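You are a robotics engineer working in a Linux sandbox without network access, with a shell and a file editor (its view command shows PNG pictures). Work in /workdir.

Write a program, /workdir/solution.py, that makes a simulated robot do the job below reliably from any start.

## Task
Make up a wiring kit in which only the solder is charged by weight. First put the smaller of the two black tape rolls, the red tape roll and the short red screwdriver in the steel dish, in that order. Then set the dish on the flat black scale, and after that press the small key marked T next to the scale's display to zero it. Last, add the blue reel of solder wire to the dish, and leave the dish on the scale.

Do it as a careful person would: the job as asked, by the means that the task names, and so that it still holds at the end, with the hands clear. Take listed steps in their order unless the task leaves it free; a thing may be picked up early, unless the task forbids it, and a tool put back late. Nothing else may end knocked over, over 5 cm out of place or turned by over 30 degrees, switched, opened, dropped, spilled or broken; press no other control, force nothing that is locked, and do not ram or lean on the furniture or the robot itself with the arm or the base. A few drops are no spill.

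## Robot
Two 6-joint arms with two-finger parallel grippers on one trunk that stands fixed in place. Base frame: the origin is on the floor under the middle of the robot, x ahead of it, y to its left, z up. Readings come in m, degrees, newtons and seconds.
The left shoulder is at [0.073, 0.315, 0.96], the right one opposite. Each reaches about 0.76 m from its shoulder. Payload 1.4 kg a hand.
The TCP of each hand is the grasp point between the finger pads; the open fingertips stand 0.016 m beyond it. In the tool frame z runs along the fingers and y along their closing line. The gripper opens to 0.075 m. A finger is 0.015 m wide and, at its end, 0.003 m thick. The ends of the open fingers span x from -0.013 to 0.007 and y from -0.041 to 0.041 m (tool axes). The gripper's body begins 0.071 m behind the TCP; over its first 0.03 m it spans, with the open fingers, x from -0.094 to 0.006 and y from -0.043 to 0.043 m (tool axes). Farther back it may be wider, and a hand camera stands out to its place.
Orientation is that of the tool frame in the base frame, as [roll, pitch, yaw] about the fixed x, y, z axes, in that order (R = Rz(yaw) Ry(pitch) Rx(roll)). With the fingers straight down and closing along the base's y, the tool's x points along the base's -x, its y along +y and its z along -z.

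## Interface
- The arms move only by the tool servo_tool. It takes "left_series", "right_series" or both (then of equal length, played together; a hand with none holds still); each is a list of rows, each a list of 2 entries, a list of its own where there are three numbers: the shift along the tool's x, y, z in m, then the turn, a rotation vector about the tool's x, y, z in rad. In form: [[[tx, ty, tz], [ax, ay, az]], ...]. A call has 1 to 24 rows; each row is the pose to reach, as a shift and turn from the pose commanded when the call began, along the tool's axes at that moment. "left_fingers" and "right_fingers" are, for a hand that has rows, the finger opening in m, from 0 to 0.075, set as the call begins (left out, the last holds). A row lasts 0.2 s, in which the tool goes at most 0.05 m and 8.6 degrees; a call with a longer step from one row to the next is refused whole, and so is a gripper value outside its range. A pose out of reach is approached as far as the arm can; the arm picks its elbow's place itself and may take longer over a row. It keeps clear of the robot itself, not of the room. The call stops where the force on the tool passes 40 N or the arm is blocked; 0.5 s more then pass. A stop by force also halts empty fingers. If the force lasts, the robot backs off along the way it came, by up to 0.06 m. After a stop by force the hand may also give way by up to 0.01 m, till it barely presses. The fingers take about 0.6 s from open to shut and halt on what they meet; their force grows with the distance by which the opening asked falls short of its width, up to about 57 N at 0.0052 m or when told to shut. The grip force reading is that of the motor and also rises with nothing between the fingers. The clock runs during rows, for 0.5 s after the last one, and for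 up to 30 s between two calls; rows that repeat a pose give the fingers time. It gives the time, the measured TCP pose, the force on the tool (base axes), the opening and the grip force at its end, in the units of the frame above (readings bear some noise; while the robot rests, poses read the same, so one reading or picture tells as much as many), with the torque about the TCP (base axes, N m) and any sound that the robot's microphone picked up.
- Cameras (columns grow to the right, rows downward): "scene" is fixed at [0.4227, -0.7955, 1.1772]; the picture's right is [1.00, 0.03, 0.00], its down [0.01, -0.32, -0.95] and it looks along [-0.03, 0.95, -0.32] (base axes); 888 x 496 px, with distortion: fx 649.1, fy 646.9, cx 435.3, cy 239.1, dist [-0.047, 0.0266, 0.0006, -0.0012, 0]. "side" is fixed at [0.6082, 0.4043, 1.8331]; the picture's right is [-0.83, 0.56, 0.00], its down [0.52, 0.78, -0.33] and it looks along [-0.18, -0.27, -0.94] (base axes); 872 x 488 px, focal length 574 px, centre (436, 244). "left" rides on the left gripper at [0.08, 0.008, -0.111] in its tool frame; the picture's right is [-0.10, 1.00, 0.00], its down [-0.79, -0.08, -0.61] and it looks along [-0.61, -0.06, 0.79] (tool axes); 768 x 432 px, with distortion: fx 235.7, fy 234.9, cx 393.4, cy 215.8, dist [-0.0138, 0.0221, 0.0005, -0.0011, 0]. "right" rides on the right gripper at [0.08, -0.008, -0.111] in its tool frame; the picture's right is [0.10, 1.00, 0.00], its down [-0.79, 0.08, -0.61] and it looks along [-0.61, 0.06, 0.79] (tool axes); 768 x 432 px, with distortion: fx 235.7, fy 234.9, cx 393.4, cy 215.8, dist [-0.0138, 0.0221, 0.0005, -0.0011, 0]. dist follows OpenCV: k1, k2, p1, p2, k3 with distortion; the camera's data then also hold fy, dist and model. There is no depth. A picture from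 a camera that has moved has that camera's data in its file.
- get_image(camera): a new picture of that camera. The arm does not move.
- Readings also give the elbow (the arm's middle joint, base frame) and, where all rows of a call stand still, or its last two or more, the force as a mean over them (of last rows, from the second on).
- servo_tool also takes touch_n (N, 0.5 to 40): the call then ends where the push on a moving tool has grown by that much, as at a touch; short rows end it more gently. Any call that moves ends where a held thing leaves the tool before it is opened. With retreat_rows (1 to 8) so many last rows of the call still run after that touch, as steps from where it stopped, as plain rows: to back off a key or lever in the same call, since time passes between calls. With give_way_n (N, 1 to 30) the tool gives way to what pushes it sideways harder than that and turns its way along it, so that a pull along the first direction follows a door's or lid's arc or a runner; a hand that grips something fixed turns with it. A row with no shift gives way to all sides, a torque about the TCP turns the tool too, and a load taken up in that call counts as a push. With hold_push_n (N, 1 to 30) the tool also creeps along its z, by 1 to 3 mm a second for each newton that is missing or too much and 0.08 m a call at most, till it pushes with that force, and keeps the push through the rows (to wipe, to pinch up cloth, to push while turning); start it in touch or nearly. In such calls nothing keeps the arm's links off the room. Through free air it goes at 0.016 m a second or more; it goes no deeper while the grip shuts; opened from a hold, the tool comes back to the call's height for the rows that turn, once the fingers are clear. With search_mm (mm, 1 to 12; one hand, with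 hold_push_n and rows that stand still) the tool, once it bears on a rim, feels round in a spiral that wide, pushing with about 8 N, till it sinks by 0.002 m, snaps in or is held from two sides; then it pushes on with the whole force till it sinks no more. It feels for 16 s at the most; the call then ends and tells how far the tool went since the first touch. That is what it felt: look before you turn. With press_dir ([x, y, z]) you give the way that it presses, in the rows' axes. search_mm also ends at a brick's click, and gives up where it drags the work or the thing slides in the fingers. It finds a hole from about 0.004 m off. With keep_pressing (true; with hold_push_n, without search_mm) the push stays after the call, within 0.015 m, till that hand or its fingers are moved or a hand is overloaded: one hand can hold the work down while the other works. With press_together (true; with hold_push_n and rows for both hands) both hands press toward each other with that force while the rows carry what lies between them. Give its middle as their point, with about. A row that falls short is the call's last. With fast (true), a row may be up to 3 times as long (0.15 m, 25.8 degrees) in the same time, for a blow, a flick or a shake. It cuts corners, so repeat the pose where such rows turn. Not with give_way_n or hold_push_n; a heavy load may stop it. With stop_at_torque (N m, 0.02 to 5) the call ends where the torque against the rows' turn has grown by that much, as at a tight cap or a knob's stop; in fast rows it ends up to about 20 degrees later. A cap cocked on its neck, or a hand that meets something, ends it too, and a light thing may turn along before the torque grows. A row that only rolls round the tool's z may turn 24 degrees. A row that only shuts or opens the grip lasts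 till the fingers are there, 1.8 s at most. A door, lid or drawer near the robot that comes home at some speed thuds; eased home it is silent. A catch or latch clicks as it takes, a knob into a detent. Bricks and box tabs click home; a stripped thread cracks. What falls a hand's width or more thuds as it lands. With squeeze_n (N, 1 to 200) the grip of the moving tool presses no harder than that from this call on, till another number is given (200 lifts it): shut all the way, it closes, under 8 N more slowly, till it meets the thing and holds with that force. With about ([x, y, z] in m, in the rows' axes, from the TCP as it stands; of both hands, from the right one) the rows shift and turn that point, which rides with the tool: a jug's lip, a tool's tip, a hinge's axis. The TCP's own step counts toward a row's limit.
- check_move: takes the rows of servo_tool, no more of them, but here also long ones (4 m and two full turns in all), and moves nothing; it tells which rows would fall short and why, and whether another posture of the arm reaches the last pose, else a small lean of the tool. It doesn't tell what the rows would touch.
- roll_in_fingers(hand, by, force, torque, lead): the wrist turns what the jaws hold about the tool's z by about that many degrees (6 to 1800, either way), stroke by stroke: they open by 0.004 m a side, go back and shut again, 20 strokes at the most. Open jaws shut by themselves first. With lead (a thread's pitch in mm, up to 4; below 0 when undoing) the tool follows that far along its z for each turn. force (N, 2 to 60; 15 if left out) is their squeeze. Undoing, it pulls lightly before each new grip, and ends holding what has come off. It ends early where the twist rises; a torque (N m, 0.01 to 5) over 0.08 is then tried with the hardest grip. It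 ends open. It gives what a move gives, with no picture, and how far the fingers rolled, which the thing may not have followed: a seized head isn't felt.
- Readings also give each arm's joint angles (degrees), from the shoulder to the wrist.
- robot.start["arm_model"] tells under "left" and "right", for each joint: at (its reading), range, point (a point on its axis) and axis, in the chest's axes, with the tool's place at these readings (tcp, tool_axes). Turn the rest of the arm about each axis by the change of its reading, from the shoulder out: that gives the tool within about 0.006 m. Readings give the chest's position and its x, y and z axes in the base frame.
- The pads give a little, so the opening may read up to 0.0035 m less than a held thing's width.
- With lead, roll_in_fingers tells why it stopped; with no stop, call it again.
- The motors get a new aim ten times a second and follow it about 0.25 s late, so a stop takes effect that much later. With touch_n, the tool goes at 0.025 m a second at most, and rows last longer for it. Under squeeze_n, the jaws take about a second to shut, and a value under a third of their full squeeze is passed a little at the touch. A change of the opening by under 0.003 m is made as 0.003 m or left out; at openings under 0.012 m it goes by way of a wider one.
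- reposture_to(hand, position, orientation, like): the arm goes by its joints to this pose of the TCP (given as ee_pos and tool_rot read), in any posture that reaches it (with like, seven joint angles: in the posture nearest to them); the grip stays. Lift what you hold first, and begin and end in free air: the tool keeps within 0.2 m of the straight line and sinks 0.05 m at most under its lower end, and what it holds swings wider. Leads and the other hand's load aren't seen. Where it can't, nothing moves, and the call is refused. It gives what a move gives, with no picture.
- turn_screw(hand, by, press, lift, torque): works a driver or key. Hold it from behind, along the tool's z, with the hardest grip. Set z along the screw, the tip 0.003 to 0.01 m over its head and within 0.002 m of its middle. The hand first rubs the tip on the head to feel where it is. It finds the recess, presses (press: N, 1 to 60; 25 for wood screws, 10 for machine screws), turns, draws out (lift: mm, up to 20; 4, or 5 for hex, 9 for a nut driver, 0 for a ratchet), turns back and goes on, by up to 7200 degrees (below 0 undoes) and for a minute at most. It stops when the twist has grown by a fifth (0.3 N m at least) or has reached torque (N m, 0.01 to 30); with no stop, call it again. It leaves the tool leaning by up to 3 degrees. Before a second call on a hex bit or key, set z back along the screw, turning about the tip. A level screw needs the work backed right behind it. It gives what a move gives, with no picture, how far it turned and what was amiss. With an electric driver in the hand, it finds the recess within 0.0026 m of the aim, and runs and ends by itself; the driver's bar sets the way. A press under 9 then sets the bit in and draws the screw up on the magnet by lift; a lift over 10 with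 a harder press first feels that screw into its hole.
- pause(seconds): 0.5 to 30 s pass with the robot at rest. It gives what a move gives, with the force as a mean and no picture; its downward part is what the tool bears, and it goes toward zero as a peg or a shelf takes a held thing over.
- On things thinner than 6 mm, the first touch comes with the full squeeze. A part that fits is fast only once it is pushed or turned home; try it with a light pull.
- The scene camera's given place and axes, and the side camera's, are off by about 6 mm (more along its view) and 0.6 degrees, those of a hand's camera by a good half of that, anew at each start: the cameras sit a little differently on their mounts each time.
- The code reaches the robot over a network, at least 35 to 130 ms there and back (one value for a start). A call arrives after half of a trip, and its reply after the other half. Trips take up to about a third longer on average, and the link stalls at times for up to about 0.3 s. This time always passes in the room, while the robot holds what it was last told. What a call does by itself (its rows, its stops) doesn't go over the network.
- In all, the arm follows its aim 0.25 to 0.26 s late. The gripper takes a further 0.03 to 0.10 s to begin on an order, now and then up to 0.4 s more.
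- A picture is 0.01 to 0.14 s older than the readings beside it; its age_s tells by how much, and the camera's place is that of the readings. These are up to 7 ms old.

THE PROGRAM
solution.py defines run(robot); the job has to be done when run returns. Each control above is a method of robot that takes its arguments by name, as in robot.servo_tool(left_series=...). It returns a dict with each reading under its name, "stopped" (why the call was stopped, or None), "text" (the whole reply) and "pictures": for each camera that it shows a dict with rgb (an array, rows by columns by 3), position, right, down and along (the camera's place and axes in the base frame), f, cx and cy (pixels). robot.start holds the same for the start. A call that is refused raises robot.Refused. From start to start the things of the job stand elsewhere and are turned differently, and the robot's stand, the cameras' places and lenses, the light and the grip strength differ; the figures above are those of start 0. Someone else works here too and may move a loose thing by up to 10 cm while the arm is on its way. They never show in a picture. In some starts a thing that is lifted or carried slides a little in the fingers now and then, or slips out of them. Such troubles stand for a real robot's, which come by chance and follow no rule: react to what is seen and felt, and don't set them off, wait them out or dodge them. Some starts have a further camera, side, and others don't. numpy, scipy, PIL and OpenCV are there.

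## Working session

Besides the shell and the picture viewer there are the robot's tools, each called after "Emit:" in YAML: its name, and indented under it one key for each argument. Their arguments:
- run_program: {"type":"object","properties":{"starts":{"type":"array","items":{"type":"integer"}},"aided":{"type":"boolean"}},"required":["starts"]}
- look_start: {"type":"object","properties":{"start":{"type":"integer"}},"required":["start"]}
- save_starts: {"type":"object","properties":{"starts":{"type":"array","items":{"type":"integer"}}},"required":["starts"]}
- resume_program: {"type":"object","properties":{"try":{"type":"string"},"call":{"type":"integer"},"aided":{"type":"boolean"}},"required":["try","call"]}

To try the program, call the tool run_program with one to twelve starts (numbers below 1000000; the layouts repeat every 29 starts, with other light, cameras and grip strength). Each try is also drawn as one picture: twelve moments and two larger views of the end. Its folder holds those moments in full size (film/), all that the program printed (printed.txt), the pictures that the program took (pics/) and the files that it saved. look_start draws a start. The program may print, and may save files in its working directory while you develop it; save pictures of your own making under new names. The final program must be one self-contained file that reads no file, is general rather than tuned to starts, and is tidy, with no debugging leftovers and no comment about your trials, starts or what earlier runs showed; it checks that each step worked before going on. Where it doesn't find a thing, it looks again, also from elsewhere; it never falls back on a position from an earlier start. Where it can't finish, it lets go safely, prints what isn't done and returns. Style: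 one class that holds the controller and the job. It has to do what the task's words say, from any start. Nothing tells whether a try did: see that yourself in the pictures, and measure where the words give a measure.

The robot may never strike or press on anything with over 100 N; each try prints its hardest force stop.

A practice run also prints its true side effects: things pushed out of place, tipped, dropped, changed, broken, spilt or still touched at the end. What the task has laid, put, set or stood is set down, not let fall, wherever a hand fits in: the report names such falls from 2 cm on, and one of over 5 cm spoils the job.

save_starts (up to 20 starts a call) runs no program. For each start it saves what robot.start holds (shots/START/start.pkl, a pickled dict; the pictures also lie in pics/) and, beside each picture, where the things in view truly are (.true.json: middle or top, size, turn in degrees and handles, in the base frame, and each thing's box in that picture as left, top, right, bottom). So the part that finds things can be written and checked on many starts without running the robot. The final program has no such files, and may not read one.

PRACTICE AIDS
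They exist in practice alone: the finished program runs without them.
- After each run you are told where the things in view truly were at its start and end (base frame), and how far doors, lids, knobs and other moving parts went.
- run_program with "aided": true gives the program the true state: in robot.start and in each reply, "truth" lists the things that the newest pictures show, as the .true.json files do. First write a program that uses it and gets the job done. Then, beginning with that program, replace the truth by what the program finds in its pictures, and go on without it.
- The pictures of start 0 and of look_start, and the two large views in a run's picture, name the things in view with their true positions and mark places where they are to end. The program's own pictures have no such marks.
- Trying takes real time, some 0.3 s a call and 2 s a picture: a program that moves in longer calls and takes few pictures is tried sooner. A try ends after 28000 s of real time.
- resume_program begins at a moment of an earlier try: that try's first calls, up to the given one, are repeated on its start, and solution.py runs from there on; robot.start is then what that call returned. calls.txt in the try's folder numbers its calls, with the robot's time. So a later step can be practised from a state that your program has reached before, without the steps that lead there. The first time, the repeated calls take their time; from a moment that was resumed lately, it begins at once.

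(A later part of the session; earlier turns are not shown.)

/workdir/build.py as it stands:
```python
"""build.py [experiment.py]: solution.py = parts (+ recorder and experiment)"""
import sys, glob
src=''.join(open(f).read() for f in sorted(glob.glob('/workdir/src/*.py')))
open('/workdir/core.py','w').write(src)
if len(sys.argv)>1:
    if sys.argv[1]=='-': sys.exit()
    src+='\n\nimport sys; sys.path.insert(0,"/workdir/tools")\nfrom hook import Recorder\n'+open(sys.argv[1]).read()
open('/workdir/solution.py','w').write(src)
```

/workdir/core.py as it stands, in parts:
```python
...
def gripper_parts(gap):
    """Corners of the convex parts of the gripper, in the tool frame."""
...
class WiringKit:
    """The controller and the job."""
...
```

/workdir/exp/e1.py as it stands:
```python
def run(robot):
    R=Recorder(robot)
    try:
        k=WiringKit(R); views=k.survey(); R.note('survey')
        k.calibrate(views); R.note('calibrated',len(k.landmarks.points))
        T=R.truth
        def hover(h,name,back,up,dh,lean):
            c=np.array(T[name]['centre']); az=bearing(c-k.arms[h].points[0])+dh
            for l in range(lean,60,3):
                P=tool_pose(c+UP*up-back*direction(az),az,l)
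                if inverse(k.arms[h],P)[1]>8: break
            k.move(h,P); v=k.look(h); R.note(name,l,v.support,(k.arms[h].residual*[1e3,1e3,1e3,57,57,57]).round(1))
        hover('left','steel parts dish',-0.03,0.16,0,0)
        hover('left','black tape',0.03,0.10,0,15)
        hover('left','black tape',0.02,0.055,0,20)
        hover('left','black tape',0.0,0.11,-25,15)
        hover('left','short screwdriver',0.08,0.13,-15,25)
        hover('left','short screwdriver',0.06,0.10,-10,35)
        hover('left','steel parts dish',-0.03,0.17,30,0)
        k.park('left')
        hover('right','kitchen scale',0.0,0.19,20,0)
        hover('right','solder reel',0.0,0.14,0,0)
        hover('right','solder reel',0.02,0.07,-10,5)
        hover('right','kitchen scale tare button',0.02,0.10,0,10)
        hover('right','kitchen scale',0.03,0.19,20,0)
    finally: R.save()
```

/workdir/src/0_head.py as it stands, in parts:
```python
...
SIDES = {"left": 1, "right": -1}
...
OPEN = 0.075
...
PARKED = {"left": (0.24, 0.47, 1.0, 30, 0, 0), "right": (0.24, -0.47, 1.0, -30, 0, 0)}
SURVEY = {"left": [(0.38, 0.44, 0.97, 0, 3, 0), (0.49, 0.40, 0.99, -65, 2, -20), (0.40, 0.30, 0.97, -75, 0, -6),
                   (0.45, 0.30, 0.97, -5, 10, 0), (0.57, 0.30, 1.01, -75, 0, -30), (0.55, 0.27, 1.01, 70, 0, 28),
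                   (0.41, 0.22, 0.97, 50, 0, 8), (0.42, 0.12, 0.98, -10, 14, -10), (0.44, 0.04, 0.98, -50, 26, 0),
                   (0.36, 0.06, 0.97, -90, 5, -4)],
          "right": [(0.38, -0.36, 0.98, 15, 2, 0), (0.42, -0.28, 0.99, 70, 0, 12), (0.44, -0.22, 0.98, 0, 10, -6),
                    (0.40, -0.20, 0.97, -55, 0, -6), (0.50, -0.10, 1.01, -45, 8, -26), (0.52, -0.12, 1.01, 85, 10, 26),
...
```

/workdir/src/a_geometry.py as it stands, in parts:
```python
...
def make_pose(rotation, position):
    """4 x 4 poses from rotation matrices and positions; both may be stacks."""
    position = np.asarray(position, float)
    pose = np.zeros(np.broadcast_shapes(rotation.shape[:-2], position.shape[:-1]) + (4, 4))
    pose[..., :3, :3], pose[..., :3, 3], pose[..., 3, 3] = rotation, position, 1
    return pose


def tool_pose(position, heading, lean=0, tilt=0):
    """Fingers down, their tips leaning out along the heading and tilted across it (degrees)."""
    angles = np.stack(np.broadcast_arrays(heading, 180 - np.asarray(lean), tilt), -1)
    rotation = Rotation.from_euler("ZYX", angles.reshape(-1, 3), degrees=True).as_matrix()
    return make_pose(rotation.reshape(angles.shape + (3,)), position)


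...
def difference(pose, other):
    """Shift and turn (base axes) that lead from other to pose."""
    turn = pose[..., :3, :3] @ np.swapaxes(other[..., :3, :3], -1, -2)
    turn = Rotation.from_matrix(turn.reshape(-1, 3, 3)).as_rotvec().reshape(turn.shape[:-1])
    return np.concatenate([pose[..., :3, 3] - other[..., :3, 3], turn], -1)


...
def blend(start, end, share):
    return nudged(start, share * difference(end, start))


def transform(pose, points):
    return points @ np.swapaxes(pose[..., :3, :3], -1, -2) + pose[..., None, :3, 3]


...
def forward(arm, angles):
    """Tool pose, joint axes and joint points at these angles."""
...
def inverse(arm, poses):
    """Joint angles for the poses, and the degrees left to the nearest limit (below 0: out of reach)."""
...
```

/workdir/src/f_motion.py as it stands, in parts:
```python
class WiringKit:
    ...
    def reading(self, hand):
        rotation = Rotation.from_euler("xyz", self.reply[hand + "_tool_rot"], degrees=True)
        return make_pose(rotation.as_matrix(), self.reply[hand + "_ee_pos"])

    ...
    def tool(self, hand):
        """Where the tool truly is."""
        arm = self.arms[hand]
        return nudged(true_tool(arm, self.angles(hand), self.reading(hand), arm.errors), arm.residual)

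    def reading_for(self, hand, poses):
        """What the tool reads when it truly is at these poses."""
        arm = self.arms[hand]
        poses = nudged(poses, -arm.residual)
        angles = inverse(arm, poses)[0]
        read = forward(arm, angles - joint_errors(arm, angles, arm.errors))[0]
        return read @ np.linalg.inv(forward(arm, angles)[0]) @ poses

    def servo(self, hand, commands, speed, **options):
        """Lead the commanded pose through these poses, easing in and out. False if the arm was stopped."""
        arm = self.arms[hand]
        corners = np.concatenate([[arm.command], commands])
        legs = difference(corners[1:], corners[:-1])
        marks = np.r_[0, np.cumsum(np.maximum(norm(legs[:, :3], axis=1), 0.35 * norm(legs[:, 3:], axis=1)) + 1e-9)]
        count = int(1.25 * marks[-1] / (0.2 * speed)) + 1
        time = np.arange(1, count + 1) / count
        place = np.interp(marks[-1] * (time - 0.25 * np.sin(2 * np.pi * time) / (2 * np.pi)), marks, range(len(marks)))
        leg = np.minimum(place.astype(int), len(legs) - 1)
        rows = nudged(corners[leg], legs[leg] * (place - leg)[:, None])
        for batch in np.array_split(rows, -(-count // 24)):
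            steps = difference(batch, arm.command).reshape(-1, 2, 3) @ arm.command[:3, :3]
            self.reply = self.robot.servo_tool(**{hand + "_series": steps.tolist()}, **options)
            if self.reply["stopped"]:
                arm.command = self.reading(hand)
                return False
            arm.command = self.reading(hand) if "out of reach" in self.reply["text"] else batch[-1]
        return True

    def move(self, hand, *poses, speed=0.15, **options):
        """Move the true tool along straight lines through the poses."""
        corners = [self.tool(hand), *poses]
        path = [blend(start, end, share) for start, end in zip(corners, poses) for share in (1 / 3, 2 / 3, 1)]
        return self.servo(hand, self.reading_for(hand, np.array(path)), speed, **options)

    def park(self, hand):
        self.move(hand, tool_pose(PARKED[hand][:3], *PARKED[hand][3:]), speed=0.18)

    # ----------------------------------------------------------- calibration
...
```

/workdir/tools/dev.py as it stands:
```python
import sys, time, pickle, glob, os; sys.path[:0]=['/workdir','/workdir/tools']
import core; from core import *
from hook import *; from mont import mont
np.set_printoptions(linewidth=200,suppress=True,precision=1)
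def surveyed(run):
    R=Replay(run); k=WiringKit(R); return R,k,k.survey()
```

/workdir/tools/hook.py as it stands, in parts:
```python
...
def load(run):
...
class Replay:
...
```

Emit:
run_program:
  starts: [1,3,9,19,25,12]
  aided: true

```text
start 1: the program crashed; ended at 23 s after 13 calls; force stops 0; side effects: none; picture: runs/008_start1/film.png
truly, at the start (base frame, m): insulating tape middle [0.543, 0.308, 0.786], turned -90.0 degrees; steel parts dish middle [0.424, 0.327, 0.783], turned -92.0 degrees; insulating tape middle [0.552, 0.295, 0.768], turned -90.0 degrees; short screwdriver middle [0.732, 0.303, 0.77], turned -99.0 degrees; kitchen scale middle [0.476, -0.188, 0.769], turned 97.0 degrees; kitchen scale tare button middle [0.554, -0.123, 0.779], slid to -0.0 (shut 0.0, open 0.002); solder reel middle [0.434, 0.008, 0.783], turned 18.0 degrees; handle rest middle [0.439, 0.13, 0.808], turned -152.0 degrees; soldering iron middle [0.559, 0.195, 0.837], turned 28.0 degrees; guitar string middle [0.501, 0.509, 0.767]; guitar string middle [0.502, 0.577, 0.777]; slip-joint pliers handle middle [0.545, 0.146, 0.768], turned to 0.0 degrees (shut 0.0, open 28.0); guitar string middle [0.543, 0.591, 0.776]; slip-joint pliers middle [0.555, 0.172, 0.768], turned -155.0 degrees; guitar string middle [0.488, 0.753, 0.815]; guitar string middle [0.491, 0.757, 0.813]
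truly, at the end (base frame, m): insulating tape middle [0.543, 0.308, 0.786], turned -90.0 degrees; steel parts dish middle [0.424, 0.327, 0.783], turned -92.0 degrees; insulating tape middle [0.552, 0.295, 0.768], turned -90.0 degrees; short screwdriver middle [0.732, 0.303, 0.77], turned -99.0 degrees; kitchen scale middle [0.476, -0.188, 0.769], turned 97.0 degrees; kitchen scale tare button middle [0.554, -0.123, 0.779], slid to -0.0 (shut 0.0, open 0.002); solder reel middle [0.434, 0.008, 0.783], turned 18.0 degrees; soldering iron middle [0.559, 0.195, 0.837], turned 28.0 degrees; lid middle [0.714, 0.152, 0.988], turned -152.0 degrees; tape scrap middle [0.597, 0.282, 0.766], turned -90.0 degrees; iron stand middle [0.644, 0.255, 0.807], turned -165.0 degrees; long-nose pliers handle middle [0.599, 0.348, 0.766], turned to -0.0 degrees (shut 0.0, open 28.0); alcohol bottle middle [0.714, 0.152, 0.876], turned -152.0 degrees; long-nose pliers middle [0.618, 0.364, 0.766], turned -173.0 degrees; slip-joint pliers middle [0.555, 0.172, 0.768], turned -155.0 degrees; pin puller middle [0.668, 0.331, 0.765], turned -156.0 degrees
truly, parts that move: kitchen scale tare button slides from 0 (shut) to 2 (open) mm: -0 at the start, -0 to -0 on the way, -0 at the end; slip-joint pliers handle turns from 0 (shut) to 28 (open) degrees: 0 at the start, 0 to 0 on the way, 0 at the end; long-nose pliers handle turns from 0 (shut) to 28 (open) degrees: -0 at the start, -0 to -0 on the way, -0 at the end; sixth tuner key turns from 0 (shut) to 360 (open) degrees: -0 at the start, -0 to -0 on the way, -0 at the end; fifth tuner key turns from 0 (shut) to 360 (open) degrees: -0 at the start, -0 to -0 on the way, -0 at the end
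Traceback (most recent call last):
  File "solution.py", line 485, in run
    k=WiringKit(R); views=k.survey(); R.note('survey')
                          ~~~~~~~~^^
  File "solution.py", line 403, in survey
    self.move(hand, tool_pose(place[:3], *place[3:]), speed=0.18)
    ~~~~~~~~~^^^^^^^^^^^^^^^^^^^^^^^^^^^^^^^^^^^^^^^^^^^^^^^^^^^^
  File "solution.py", line 378, in move
    return self.servo(hand, self.reading_for(hand, np.array(path)), speed, **options)
           ~~~~~~~~~~^^^^^^^^^^^^^^^^^^^^^^^^^^^^^^^^^^^^^^^^^^^^^^^^^^^^^^^^^^^^^^^^
  File "solution.py", line 367, in servo
    self.reply = self.robot.servo_tool(**{hand + "_series": steps.tolist()}, **options)
                 ~~~~~~~~~~~~~~~~~~~~~^^^^^^^^^^^^^^^^^^^^^^^^^^^^^^^^^^^^^^^^^^^^^^^^^
  File "/workdir/tools/hook.py", line 16, in g
    r=f(**k); s.log.append((name,k,r)); s._see(r); return r
Refused: row 1 steps farther than a row can; nothing moved

start 3: the program crashed; ended at 22 s after 13 calls; force stops 0; side effects: none; picture: runs/008_start3/film.png
truly, at the start (base frame, m): insulating tape middle [0.493, 0.208, 0.786], turned -90.0 degrees; steel parts dish middle [0.374, 0.227, 0.783], turned -92.0 degrees; insulating tape middle [0.502, 0.195, 0.768], turned -90.0 degrees; short screwdriver middle [0.682, 0.203, 0.77], turned -99.0 degrees; kitchen scale middle [0.412, -0.305, 0.769], turned 126.0 degrees; kitchen scale tare button middle [0.45, -0.21, 0.779], slid to -0.0 (shut 0.0, open 0.002); solder reel middle [0.36, -0.08, 0.783], turned 74.0 degrees; handle rest middle [0.389, 0.03, 0.808], turned -152.0 degrees; string offcut middle [0.414, 0.488, 0.763]; guitar string middle [0.452, 0.477, 0.777]; soldering iron middle [0.509, 0.095, 0.837], turned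 28.0 degrees; guitar string middle [0.438, 0.653, 0.815]; guitar string middle [0.451, 0.409, 0.767]; guitar string middle [0.441, 0.657, 0.813]; guitar string middle [0.433, 0.666, 0.814]; guitar string middle [0.493, 0.491, 0.776]
truly, at the end (base frame, m): insulating tape middle [0.493, 0.208, 0.786], turned -90.0 degrees; steel parts dish middle [0.374, 0.227, 0.783], turned -92.0 degrees; insulating tape middle [0.502, 0.195, 0.768], turned -90.0 degrees; short screwdriver middle [0.682, 0.203, 0.77], turned -99.0 degrees; kitchen scale middle [0.412, -0.305, 0.769], turned 126.0 degrees; kitchen scale tare button middle [0.45, -0.21, 0.779], slid to -0.0 (shut 0.0, open 0.002); solder reel middle [0.36, -0.08, 0.783], turned 74.0 degrees; sixth tuner key middle [0.609, 0.35, 0.795], turned to -0.0 degrees (shut 0.0, open 360.0); fifth tuner key middle [0.636, 0.337, 0.795], turned to -0.0 degrees (shut 0.0, open 360.0); large screwdriver middle [0.641, 0.348, 0.773], turned -65.0 degrees; fourth tuner key middle [0.663, 0.324, 0.795], turned to -0.0 degrees (shut 0.0, open 360.0); long-nose pliers middle [0.568, 0.264, 0.766], turned -173.0 degrees; long-nose pliers handle middle [0.549, 0.248, 0.766], turned to -0.0 degrees (shut 0.0, open 28.0); third tuner key middle [0.691, 0.311, 0.795], turned to -0.0 degrees (shut 0.0, open 360.0); pin puller middle [0.618, 0.231, 0.765], turned -156.0 degrees; lid middle [0.664, 0.053, 0.988], turned -152.0 degrees
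truly, parts that move: kitchen scale tare button slides from 0 (shut) to 2 (open) mm: -0 at the start, -0 to -0 on the way, -0 at the end; sixth tuner key turns from 0 (shut) to 360 (open) degrees: -0 at the start, -0 to -0 on the way, -0 at the end; fifth tuner key turns from 0 (shut) to 360 (open) degrees: -0 at the start, -0 to -0 on the way, -0 at the end; long-nose pliers handle turns from 0 (shut) to 28 (open) degrees: -0 at the start, -0 to -0 on the way, -0 at the end; fourth tuner key turns from 0 (shut) to 360 (open) degrees: -0 at the start, -0 to -0 on the way, -0 at the end; third tuner key turns from 0 (shut) to 360 (open) degrees: -0 at the start, -0 to -0 on the way, -0 at the end; second tuner key turns from 0 (shut) to 360 (open) degrees: -0 at the start, -0 to -0 on the way, -0 at the end
Traceback (most recent call last):
  File "solution.py", line 485, in run
    k=WiringKit(R); views=k.survey(); R.note('survey')
                          ~~~~~~~~^^
  File "solution.py", line 403, in survey
    self.move(hand, tool_pose(place[:3], *place[3:]), speed=0.18)
    ~~~~~~~~~^^^^^^^^^^^^^^^^^^^^^^^^^^^^^^^^^^^^^^^^^^^^^^^^^^^^
  File "solution.py", line 378, in move
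    return self.servo(hand, self.reading_for(hand, np.array(path)), speed, **options)
           ~~~~~~~~~~^^^^^^^^^^^^^^^^^^^^^^^^^^^^^^^^^^^^^^^^^^^^^^^^^^^^^^^^^^^^^^^^
  File "solution.py", line 367, in servo
    self.reply = self.robot.servo_tool(**{hand + "_series": steps.tolist()}, **options)
                 ~~~~~~~~~~~~~~~~~~~~~^^^^^^^^^^^^^^^^^^^^^^^^^^^^^^^^^^^^^^^^^^^^^^^^^
  File "/workdir/tools/hook.py", line 16, in g
    r=f(**k); s.log.append((name,k,r)); s._see(r); return r
Refused: row 1 steps farther than a row can; nothing moved

start 9: the program crashed; ended at 22 s after 13 calls; force stops 0; side effects: none; picture: runs/008_start9/film.png
truly, at the start (base frame, m): insulating tape middle [0.543, 0.208, 0.786], turned -90.0 degrees; steel parts dish middle [0.424, 0.227, 0.783], turned -92.0 degrees; insulating tape middle [0.552, 0.195, 0.768], turned -90.0 degrees; short screwdriver middle [0.732, 0.203, 0.77], turned -99.0 degrees; kitchen scale middle [0.476, -0.238, 0.769], turned 70.0 degrees; kitchen scale tare button middle [0.576, -0.216, 0.779], slid to -0.0 (shut 0.0, open 0.002); solder reel middle [0.467, -0.065, 0.783], turned -74.0 degrees; handle rest middle [0.439, 0.03, 0.808], turned -152.0 degrees; soldering iron middle [0.559, 0.095, 0.837], turned 28.0 degrees; guitar string middle [0.501, 0.409, 0.767]; slip-joint pliers middle [0.555, 0.072, 0.768], turned -155.0 degrees; long-nose pliers handle middle [0.599, 0.248, 0.766], turned to -0.0 degrees (shut 0.0, open 28.0); tape scrap middle [0.597, 0.182, 0.766], turned -90.0 degrees; long-nose pliers middle [0.618, 0.264, 0.766], turned -173.0 degrees; slip-joint pliers handle middle [0.545, 0.046, 0.768], turned to 0.0 degrees (shut 0.0, open 28.0); guitar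 string middle [0.502, 0.477, 0.777]
truly, at the end (base frame, m): insulating tape middle [0.543, 0.208, 0.786], turned -90.0 degrees; steel parts dish middle [0.424, 0.227, 0.783], turned -92.0 degrees; insulating tape middle [0.552, 0.195, 0.768], turned -90.0 degrees; short screwdriver middle [0.732, 0.203, 0.77], turned -99.0 degrees; kitchen scale middle [0.476, -0.238, 0.769], turned 70.0 degrees; kitchen scale tare button middle [0.576, -0.216, 0.779], slid to -0.0 (shut 0.0, open 0.002); solder reel middle [0.467, -0.065, 0.783], turned -74.0 degrees; sixth tuner key middle [0.659, 0.35, 0.795], turned to -0.0 degrees (shut 0.0, open 360.0); large screwdriver middle [0.691, 0.348, 0.773], turned -65.0 degrees; long-nose pliers middle [0.618, 0.264, 0.766], turned -173.0 degrees; long-nose pliers handle middle [0.599, 0.248, 0.766], turned to -0.0 degrees (shut 0.0, open 28.0); fifth tuner key middle [0.686, 0.337, 0.795], turned to -0.0 degrees (shut 0.0, open 360.0); fourth tuner key middle [0.713, 0.324, 0.795], turned to -0.0 degrees (shut 0.0, open 360.0); tape scrap middle [0.597, 0.182, 0.766], turned -90.0 degrees; soldering iron middle [0.559, 0.095, 0.837], turned 28.0 degrees; pin puller middle [0.668, 0.231, 0.765], turned -156.0 degrees
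truly, parts that move: kitchen scale tare button slides from 0 (shut) to 2 (open) mm: -0 at the start, -0 to -0 on the way, -0 at the end; long-nose pliers handle turns from 0 (shut) to 28 (open) degrees: -0 at the start, -0 to -0 on the way, -0 at the end; slip-joint pliers handle turns from 0 (shut) to 28 (open) degrees: 0 at the start, 0 to 0 on the way, 0 at the end; sixth tuner key turns from 0 (shut) to 360 (open) degrees: -0 at the start, -0 to -0 on the way, -0 at the end; fifth tuner key turns from 0 (shut) to 360 (open) degrees: -0 at the start, -0 to -0 on the way, -0 at the end; fourth tuner key turns from 0 (shut) to 360 (open) degrees: -0 at the start, -0 to -0 on the way, -0 at the end
Traceback (most recent call last):
  File "solution.py", line 485, in run
    k=WiringKit(R); views=k.survey(); R.note('survey')
                          ~~~~~~~~^^
  File "solution.py", line 403, in survey
    self.move(hand, tool_pose(place[:3], *place[3:]), speed=0.18)
    ~~~~~~~~~^^^^^^^^^^^^^^^^^^^^^^^^^^^^^^^^^^^^^^^^^^^^^^^^^^^^
  File "solution.py", line 378, in move
    return self.servo(hand, self.reading_for(hand, np.array(path)), speed, **options)
           ~~~~~~~~~~^^^^^^^^^^^^^^^^^^^^^^^^^^^^^^^^^^^^^^^^^^^^^^^^^^^^^^^^^^^^^^^^
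  File "solution.py", line 367, in servo
    self.reply = self.robot.servo_tool(**{hand + "_series": steps.tolist()}, **options)
                 ~~~~~~~~~~~~~~~~~~~~~^^^^^^^^^^^^^^^^^^^^^^^^^^^^^^^^^^^^^^^^^^^^^^^^^
  File "/workdir/tools/hook.py", line 16, in g
    r=f(**k); s.log.append((name,k,r)); s._see(r); return r
Refused: row 1 steps farther than a row can; nothing moved

start 19: the program crashed; ended at 23 s after 13 calls; force stops 0; side effects: none; picture: runs/008_start19/film.png
truly, at the start (base frame, m): insulating tape middle [0.543, 0.308, 0.786], turned -90.0 degrees; steel parts dish middle [0.424, 0.327, 0.783], turned -92.0 degrees; insulating tape middle [0.552, 0.295, 0.768], turned -90.0 degrees; short screwdriver middle [0.732, 0.303, 0.77], turned -99.0 degrees; kitchen scale middle [0.497, -0.173, 0.769], turned -13.0 degrees; kitchen scale tare button middle [0.532, -0.269, 0.779], slid to -0.0 (shut 0.0, open 0.002); solder reel middle [0.421, 0.031, 0.783], turned 155.0 degrees; handle rest middle [0.439, 0.13, 0.808], turned -152.0 degrees; guitar string middle [0.501, 0.509, 0.767]; guitar string middle [0.502, 0.577, 0.777]; soldering iron middle [0.559, 0.195, 0.837], turned 28.0 degrees; guitar string middle [0.543, 0.591, 0.776]; guitar string middle [0.488, 0.753, 0.815]; guitar neck middle [0.579, 0.56, 0.781], turned -33.0 degrees; slip-joint pliers handle middle [0.545, 0.146, 0.768], turned to 0.0 degrees (shut 0.0, open 28.0); guitar string middle [0.491, 0.757, 0.813]
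truly, at the end (base frame, m): insulating tape middle [0.543, 0.308, 0.786], turned -90.0 degrees; steel parts dish middle [0.424, 0.327, 0.783], turned -92.0 degrees; insulating tape middle [0.552, 0.295, 0.768], turned -90.0 degrees; short screwdriver middle [0.732, 0.303, 0.77], turned -99.0 degrees; kitchen scale middle [0.497, -0.173, 0.769], turned -13.0 degrees; kitchen scale tare button middle [0.532, -0.269, 0.779], slid to -0.0 (shut 0.0, open 0.002); solder reel middle [0.421, 0.031, 0.783], turned 155.0 degrees; lid middle [0.714, 0.152, 0.988], turned -152.0 degrees; soldering iron middle [0.559, 0.195, 0.837], turned 28.0 degrees; tape scrap middle [0.597, 0.282, 0.766], turned -90.0 degrees; iron stand middle [0.644, 0.255, 0.807], turned -165.0 degrees; alcohol bottle middle [0.714, 0.152, 0.876], turned -152.0 degrees; long-nose pliers handle middle [0.599, 0.348, 0.766], turned to -0.0 degrees (shut 0.0, open 28.0); long-nose pliers middle [0.618, 0.364, 0.766], turned -173.0 degrees; pin puller middle [0.668, 0.331, 0.765], turned -156.0 degrees; slip-joint pliers middle [0.555, 0.172, 0.768], turned -155.0 degrees
truly, parts that move: kitchen scale tare button slides from 0 (shut) to 2 (open) mm: -0 at the start, -0 to -0 on the way, -0 at the end; slip-joint pliers handle turns from 0 (shut) to 28 (open) degrees: 0 at the start, 0 to 0 on the way, 0 at the end; long-nose pliers handle turns from 0 (shut) to 28 (open) degrees: -0 at the start, -0 to -0 on the way, -0 at the end; sixth tuner key turns from 0 (shut) to 360 (open) degrees: -0 at the start, -0 to -0 on the way, -0 at the end; fifth tuner key turns from 0 (shut) to 360 (open) degrees: -0 at the start, -0 to -0 on the way, -0 at the end
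Traceback (most recent call last):
  File "solution.py", line 485, in run
    k=WiringKit(R); views=k.survey(); R.note('survey')
                          ~~~~~~~~^^
  File "solution.py", line 403, in survey
    self.move(hand, tool_pose(place[:3], *place[3:]), speed=0.18)
    ~~~~~~~~~^^^^^^^^^^^^^^^^^^^^^^^^^^^^^^^^^^^^^^^^^^^^^^^^^^^^
  File "solution.py", line 378, in move
    return self.servo(hand, self.reading_for(hand, np.array(path)), speed, **options)
           ~~~~~~~~~~^^^^^^^^^^^^^^^^^^^^^^^^^^^^^^^^^^^^^^^^^^^^^^^^^^^^^^^^^^^^^^^^
  File "solution.py", line 367, in servo
    self.reply = self.robot.servo_tool(**{hand + "_series": steps.tolist()}, **options)
                 ~~~~~~~~~~~~~~~~~~~~~^^^^^^^^^^^^^^^^^^^^^^^^^^^^^^^^^^^^^^^^^^^^^^^^^
  File "/workdir/tools/hook.py", line 16, in g
    r=f(**k); s.log.append((name,k,r)); s._see(r); return r
Refused: row 1 steps farther than a row can; nothing moved

start 25: the program crashed; ended at 23 s after 13 calls; force stops 0; side effects: none; picture: runs/008_start25/film.png
truly, at the start (base frame, m): insulating tape middle [0.543, 0.308, 0.786], turned -90.0 degrees; steel parts dish middle [0.424, 0.327, 0.783], turned -92.0 degrees; insulating tape middle [0.552, 0.295, 0.768], turned -90.0 degrees; short screwdriver middle [0.732, 0.303, 0.77], turned -99.0 degrees; kitchen scale middle [0.486, -0.162, 0.769], turned -16.0 degrees; kitchen scale tare button middle [0.516, -0.26, 0.779], slid to -0.0 (shut 0.0, open 0.002); solder reel middle [0.487, 0.021, 0.783], turned -56.0 degrees; handle rest middle [0.439, 0.13, 0.808], turned -152.0 degrees; string offcut middle [0.464, 0.588, 0.763]; guitar string middle [0.501, 0.509, 0.767]; guitar string middle [0.502, 0.577, 0.777]; soldering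 iron middle [0.559, 0.195, 0.837], turned 28.0 degrees; guitar string middle [0.543, 0.591, 0.776]; guitar neck middle [0.579, 0.56, 0.781], turned -33.0 degrees; guitar string middle [0.488, 0.753, 0.815]; guitar string middle [0.491, 0.757, 0.813]
truly, at the end (base frame, m): insulating tape middle [0.543, 0.308, 0.786], turned -90.0 degrees; steel parts dish middle [0.424, 0.327, 0.783], turned -92.0 degrees; insulating tape middle [0.552, 0.295, 0.768], turned -90.0 degrees; short screwdriver middle [0.732, 0.303, 0.77], turned -99.0 degrees; kitchen scale middle [0.486, -0.162, 0.769], turned -16.0 degrees; kitchen scale tare button middle [0.516, -0.26, 0.779], slid to -0.0 (shut 0.0, open 0.002); solder reel middle [0.487, 0.021, 0.783], turned -56.0 degrees; soldering iron middle [0.559, 0.195, 0.837], turned 28.0 degrees; tape scrap middle [0.597, 0.282, 0.766], turned -90.0 degrees; iron stand middle [0.644, 0.255, 0.807], turned -165.0 degrees; long-nose pliers handle middle [0.599, 0.348, 0.766], turned to -0.0 degrees (shut 0.0, open 28.0); lid middle [0.714, 0.152, 0.988], turned -152.0 degrees; long-nose pliers middle [0.618, 0.364, 0.766], turned -173.0 degrees; pin puller middle [0.668, 0.331, 0.765], turned -156.0 degrees; alcohol bottle middle [0.714, 0.152, 0.876], turned -152.0 degrees; slip-joint pliers middle [0.555, 0.172, 0.768], turned -155.0 degrees
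truly, parts that move: kitchen scale tare button slides from 0 (shut) to 2 (open) mm: -0 at the start, -0 to -0 on the way, -0 at the end; long-nose pliers handle turns from 0 (shut) to 28 (open) degrees: -0 at the start, -0 to -0 on the way, -0 at the end; sixth tuner key turns from 0 (shut) to 360 (open) degrees: -0 at the start, -0 to -0 on the way, -0 at the end; fifth tuner key turns from 0 (shut) to 360 (open) degrees: -0 at the start, -0 to -0 on the way, -0 at the end; slip-joint pliers handle turns from 0 (shut) to 28 (open) degrees: 0 at the start, 0 to 0 on the way, 0 at the end
Traceback (most recent call last):
  File "solution.py", line 485, in run
    k=WiringKit(R); views=k.survey(); R.note('survey')
                          ~~~~~~~~^^
  File "solution.py", line 403, in survey
    self.move(hand, tool_pose(place[:3], *place[3:]), speed=0.18)
    ~~~~~~~~~^^^^^^^^^^^^^^^^^^^^^^^^^^^^^^^^^^^^^^^^^^^^^^^^^^^^
  File "solution.py", line 378, in move
    return self.servo(hand, self.reading_for(hand, np.array(path)), speed, **options)
           ~~~~~~~~~~^^^^^^^^^^^^^^^^^^^^^^^^^^^^^^^^^^^^^^^^^^^^^^^^^^^^^^^^^^^^^^^^
  File "solution.py", line 367, in servo
    self.reply = self.robot.servo_tool(**{hand + "_series": steps.tolist()}, **options)
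                 ~~~~~~~~~~~~~~~~~~~~~^^^^^^^^^^^^^^^^^^^^^^^^^^^^^^^^^^^^^^^^^^^^^^^^^
  File "/workdir/tools/hook.py", line 16, in g
    r=f(**k); s.log.append((name,k,r)); s._see(r); return r
Refused: row 1 steps farther than a row can; nothing moved

start 12: the program crashed; ended at 22 s after 13 calls; force stops 0; side effects: none; picture: runs/008_start12/film.png
truly, at the start (base frame, m): insulating tape middle [0.543, 0.258, 0.786], turned -90.0 degrees; steel parts dish middle [0.424, 0.277, 0.783], turned -92.0 degrees; insulating tape middle [0.552, 0.245, 0.768], turned -90.0 degrees; short screwdriver middle [0.732, 0.253, 0.77], turned -99.0 degrees; kitchen scale middle [0.461, -0.2, 0.769], turned -56.0 degrees; kitchen scale tare button middle [0.42, -0.293, 0.779], slid to -0.0 (shut 0.0, open 0.002); solder reel middle [0.5, -0.01, 0.783], turned -102.0 degrees; handle rest middle [0.439, 0.08, 0.808], turned -152.0 degrees; guitar string middle [0.502, 0.527, 0.777]; guitar string middle [0.501, 0.459, 0.767]; guitar string middle [0.488, 0.703, 0.815]; guitar string middle [0.49, 0.707, 0.813]; guitar string middle [0.483, 0.716, 0.814]; soldering iron middle [0.559, 0.145, 0.837], turned 28.0 degrees; guitar string middle [0.543, 0.541, 0.776]; guitar neck middle [0.579, 0.51, 0.781], turned -33.0 degrees
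truly, at the end (base frame, m): insulating tape middle [0.543, 0.258, 0.786], turned -90.0 degrees; steel parts dish middle [0.424, 0.277, 0.783], turned -92.0 degrees; insulating tape middle [0.552, 0.245, 0.768], turned -90.0 degrees; short screwdriver middle [0.732, 0.253, 0.77], turned -99.0 degrees; kitchen scale middle [0.461, -0.2, 0.769], turned -56.0 degrees; kitchen scale tare button middle [0.42, -0.293, 0.779], slid to -0.0 (shut 0.0, open 0.002); solder reel middle [0.5, -0.01, 0.783], turned -102.0 degrees; lid middle [0.714, 0.103, 0.988], turned -152.0 degrees; soldering iron middle [0.559, 0.145, 0.837], turned 28.0 degrees; long-nose pliers handle middle [0.599, 0.298, 0.766], turned to -0.0 degrees (shut 0.0, open 28.0); long-nose pliers middle [0.617, 0.314, 0.766], turned -173.0 degrees; tape scrap middle [0.597, 0.232, 0.766], turned -90.0 degrees; large screwdriver middle [0.691, 0.398, 0.773], turned -65.0 degrees; iron stand middle [0.644, 0.205, 0.807], turned -165.0 degrees; sixth tuner key middle [0.659, 0.401, 0.795], turned to -0.0 degrees (shut 0.0, open 360.0); pin puller middle [0.668, 0.281, 0.765], turned -156.0 degrees
truly, parts that move: kitchen scale tare button slides from 0 (shut) to 2 (open) mm: -0 at the start, -0 to -0 on the way, -0 at the end; sixth tuner key turns from 0 (shut) to 360 (open) degrees: -0 at the start, -0 to -0 on the way, -0 at the end; long-nose pliers handle turns from 0 (shut) to 28 (open) degrees: -0 at the start, -0 to -0 on the way, -0 at the end; fifth tuner key turns from 0 (shut) to 360 (open) degrees: -0 at the start, -0 to -0 on the way, -0 at the end
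Traceback (most recent call last):
  File "solution.py", line 485, in run
    k=WiringKit(R); views=k.survey(); R.note('survey')
                          ~~~~~~~~^^
  File "solution.py", line 403, in survey
    self.move(hand, tool_pose(place[:3], *place[3:]), speed=0.18)
    ~~~~~~~~~^^^^^^^^^^^^^^^^^^^^^^^^^^^^^^^^^^^^^^^^^^^^^^^^^^^^
  File "solution.py", line 378, in move
    return self.servo(hand, self.reading_for(hand, np.array(path)), speed, **options)
           ~~~~~~~~~~^^^^^^^^^^^^^^^^^^^^^^^^^^^^^^^^^^^^^^^^^^^^^^^^^^^^^^^^^^^^^^^^
  File "solution.py", line 367, in servo
    self.reply = self.robot.servo_tool(**{hand + "_series": steps.tolist()}, **options)
                 ~~~~~~~~~~~~~~~~~~~~~^^^^^^^^^^^^^^^^^^^^^^^^^^^^^^^^^^^^^^^^^^^^^^^^^
  File "/workdir/tools/hook.py", line 16, in g
    r=f(**k); s.log.append((name,k,r)); s._see(r); return r
Refused: row 1 steps farther than a row can; nothing moved
```

```bash
cd /workdir; for r in runs/008*; do echo $r; cat $r/log.txt | awk '{printf "%s | ", $0}' | cut -c1-900; echo; done
```

```text
runs/008_start1

runs/008_start12

runs/008_start19

runs/008_start25

runs/008_start3

runs/008_start9
```

```bash
cd /workdir; python3 - <<'E'
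import sys; sys.path.insert(0,'tools')
from dev import *
L=pickle.load(open('runs/008_start1/log.pkl','rb'))
for n,k,r in L[-3:]:
    print(n,len(k.get('left_series',[])),r.get('stopped'),[x for x in r['text'].split('\n') if not any(a in x for a in('_force','_torque','_gap','elbow','chest','time_s','allow','right_'))][:6] if n!='get_image' else '')
R=Replay('runs/008_start1'); k=WiringKit(R)
a,b=[tool_pose(s[:3],*s[3:]) for s in SURVEY['left'][4:6]]
for s in np.linspace(0,1,9): q,m=inverse(k.arms['left'],blend(a,b,s)); print(np.degrees(q),m)
E
```

```text
servo_tool 16 None ['left_ee_pos: [0.569, 0.3014, 1.0089]', 'left_tool_rot: [150.5, 0.1, 105.6]', 'left_joint angles: [8.1, 32.8, 0.0, 62.5, 57.4, 101.3, -69.1]']
get_image 0 None 
servo_tool 16 None ['left_ee_pos: [0.5599, 0.2881, 1.0106]', 'left_tool_rot: [171.1, 21.0, 161.6]', 'left_joint angles: [3.7, 54.1, 0.0, 17.8, 85.7, 93.5, -13.7]', 'left hand out of reach, approached as far as the arm can: row 14 (row 14: joint 4 at its end (1 is at the shoulder); short by 0.002 m and 3.0 degrees)']
[  8.2  32.4  63.1  56.6 101.4 -69.6] 31.413826824216834
[  7.5  38.8  50.   65.8  99.9 -51.3] 22.183765403030726
[  6.1  46.   35.1  75.5  97.5 -33.8] 12.537014697121375
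[  4.2  57.   14.   88.   94.4 -17. ] -9.215167749055716
[ 2.  58.3 14.  88.  90.8 -0.4] -21.259244925833194
[-0.2 56.2 14.  88.  87.2 16. ] -2.5034877650418577
[-2.2 44.3 37.5 75.9 83.7 32.6] 12.062762676980471
[-3.9 36.8 52.5 67.1 80.7 49.7] 20.934182901322753
[-5.1 29.8 66.1 58.3 78.5 67.6] 29.65170488696624
```

```bash
cd /workdir/src; python3 - <<'E'
s=open('f_motion.py').read()
s=s.replace('''            if self.reply["stopped"]:
                arm.command = self.reading(hand)
                return False
            arm.command = self.reading(hand) if "out of reach" in self.reply["text"] else batch[-1]
''','''            if self.reply["stopped"] or "out of reach" in self.reply["text"]:
                arm.command = self.reading(hand)
                return False
            arm.command = batch[-1]
''')
s=s.replace('''    def park(self, hand):
        self.move(hand, tool_pose(PARKED[hand][:3], *PARKED[hand][3:]), speed=0.18)
''','''    def arc(self, hand, start, end):
        """Poses on the way from start to end when all joints turn evenly, which never leads out of reach."""
        first, last = inverse(self.arms[hand], np.array([start, end]))[0]
        return forward(self.arms[hand], np.linspace(first, last, 13)[1:])[0]

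    def swing(self, hand, place):
        """Go to one of the fixed places above the clutter."""
        path = self.arc(hand, self.tool(hand), tool_pose(place[:3], *place[3:]))
        return self.servo(hand, self.reading_for(hand, path), 0.18)

    def park(self, hand):
        self.swing(hand, PARKED[hand])
''')
s=s.replace("self.move(hand, tool_pose(place[:3], *place[3:]), speed=0.18)","self.swing(hand, place)")
open('f_motion.py','w').write(s)
E
cd ..; cat >> tools/dev.py <<'E'
class Dry:
    """kinematic stand-in: checks row limits and reach"""
    class Refused(Exception): pass
    def __init__(s,start):
        s.start=start; s.r=dict(start); s.k=WiringKit(s); s.cmd={h:s.k.reading(h) for h in SIDES}; s.path=[]
    def servo_tool(s,**k):
        s.r=dict(s.r,stopped=None,text='')
        for h in SIDES:
            if h+'_series' not in k: continue
            rows=np.array(k[h+'_series']); assert 1<=len(rows)<=24
            P=s.cmd[h]@make_pose(Rotation.from_rotvec(rows[:,1]).as_matrix(),rows[:,0]); A=np.concatenate([[s.cmd[h]],P]); d=difference(A[1:],A[:-1])
            assert norm(d[:,:3],axis=1).max()<0.05 and np.degrees(norm(d[:,3:],axis=1).max())<8.6,(norm(d[:,:3],axis=1).max(),np.degrees(norm(d[:,3:],axis=1).max()))
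            q,m=inverse(s.k.arms[h],P)
            if m.min()<0: print('OUT OF REACH',h,m.min(),P[m.argmin(),:3,3])
            s.cmd[h]=P[-1]; s.path+=[(h,p) for p in P]
            s.r[h+'_ee_pos']=P[-1,:3,3]; s.r[h+'_tool_rot']=Rotation.from_matrix(P[-1,:3,:3]).as_euler('xyz',degrees=True); s.r[h+'_joint angles']=np.insert(np.degrees(q[-1]),2,0)
        return s.r
E
sed -i 's/k.move(h,P); v=k.look(h)/k.servo(h,k.reading_for(h,k.arc(h,k.tool(h),P)),0.15); v=k.look(h)/' exp/e1.py
sed -i "s/        hover('left','steel parts dish',-0.03,0.16,0,0)/        k.swing('left',SURVEY['left'][3]); hover('left','steel parts dish',-0.03,0.16,0,0)/; s/        hover('right','kitchen scale',0.0,0.19,20,0)/        k.swing('right',SURVEY['right'][2]); hover('right','kitchen scale',0.04,0.19,20,0)/; s/hover('right','kitchen scale tare button',0.02,0.10,0,10)/hover('right','kitchen scale tare button',0.07,0.21,15,10)/;s/hover('right','kitchen scale',0.03,0.19,20,0)/hover('right','solder reel',0.03,0.15,20,0)/" exp/e1.py
python3 build.py exp/e1.py; python3 - <<'E'
import sys; sys.path.insert(0,'tools')
from dev import *
for s in (0,2,3):
  D=Dry(pickle.load(open(f'shots/{s}/start.pkl','rb'))); k=WiringKit(D); k.park('right')
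  for h in SURVEY:
    for p in SURVEY[h]+[PARKED[h]]:
        D.path=[]; k.swing(h,p); P=np.array([x[1] for x in D.path]); pts=transform(P,np.concatenate(gripper_parts(OPEN))).reshape(-1,3)
        if s==0: print(h,p,len(P),'minz',pts[:,2].min().round(3),'maxx<1.0',pts[pts[:,2]<1.0][:,0].max().round(2))
E
```

```text
left (0.38, 0.44, 0.97, 0, 3, 0) 7 minz 0.954 maxx<1.0 0.4
left (0.49, 0.4, 0.99, -65, 2, -20) 15 minz 0.951 maxx<1.0 0.53
left (0.4, 0.3, 0.97, -75, 0, -6) 5 minz 0.95 maxx<1.0 0.52
left (0.45, 0.3, 0.97, -5, 10, 0) 15 minz 0.95 maxx<1.0 0.47
left (0.57, 0.3, 1.01, -75, 0, -30) 16 minz 0.952 maxx<1.0 0.58
left (0.55, 0.27, 1.01, 70, 0, 28) 32 minz 0.964 maxx<1.0 0.59
left (0.41, 0.22, 0.97, 50, 0, 8) 6 minz 0.949 maxx<1.0 0.55
left (0.42, 0.12, 0.98, -10, 14, -10) 14 minz 0.949 maxx<1.0 0.46
left (0.44, 0.04, 0.98, -50, 26, 0) 10 minz 0.956 maxx<1.0 0.49
left (0.36, 0.06, 0.97, -90, 5, -4) 10 minz 0.95 maxx<1.0 0.48
left (0.24, 0.47, 1.0, 30, 0, 0) 26 minz 0.952 maxx<1.0 0.44
right (0.38, -0.36, 0.98, 15, 2, 0) 10 minz 0.964 maxx<1.0 0.41
right (0.42, -0.28, 0.99, 70, 0, 12) 12 minz 0.962 maxx<1.0 0.46
right (0.44, -0.22, 0.98, 0, 10, -6) 16 minz 0.959 maxx<1.0 0.47
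right (0.4, -0.2, 0.97, -55, 0, -6) 12 minz 0.95 maxx<1.0 0.46
right (0.5, -0.1, 1.01, -45, 8, -26) 6 minz 0.952 maxx<1.0 0.51
right (0.52, -0.12, 1.01, 85, 10, 26) 28 minz 0.973 maxx<1.0 0.54
right (0.4, -0.04, 0.97, 10, 14, -8) 16 minz 0.948 maxx<1.0 0.54
right (0.42, 0.06, 0.98, 50, 32, 0) 9 minz 0.948 maxx<1.0 0.46
right (0.36, 0.0, 0.97, 100, 8, 12) 12 minz 0.945 maxx<1.0 0.46
right (0.24, -0.47, 1.0, -30, 0, 0) 28 minz 0.947 maxx<1.0 0.46
```

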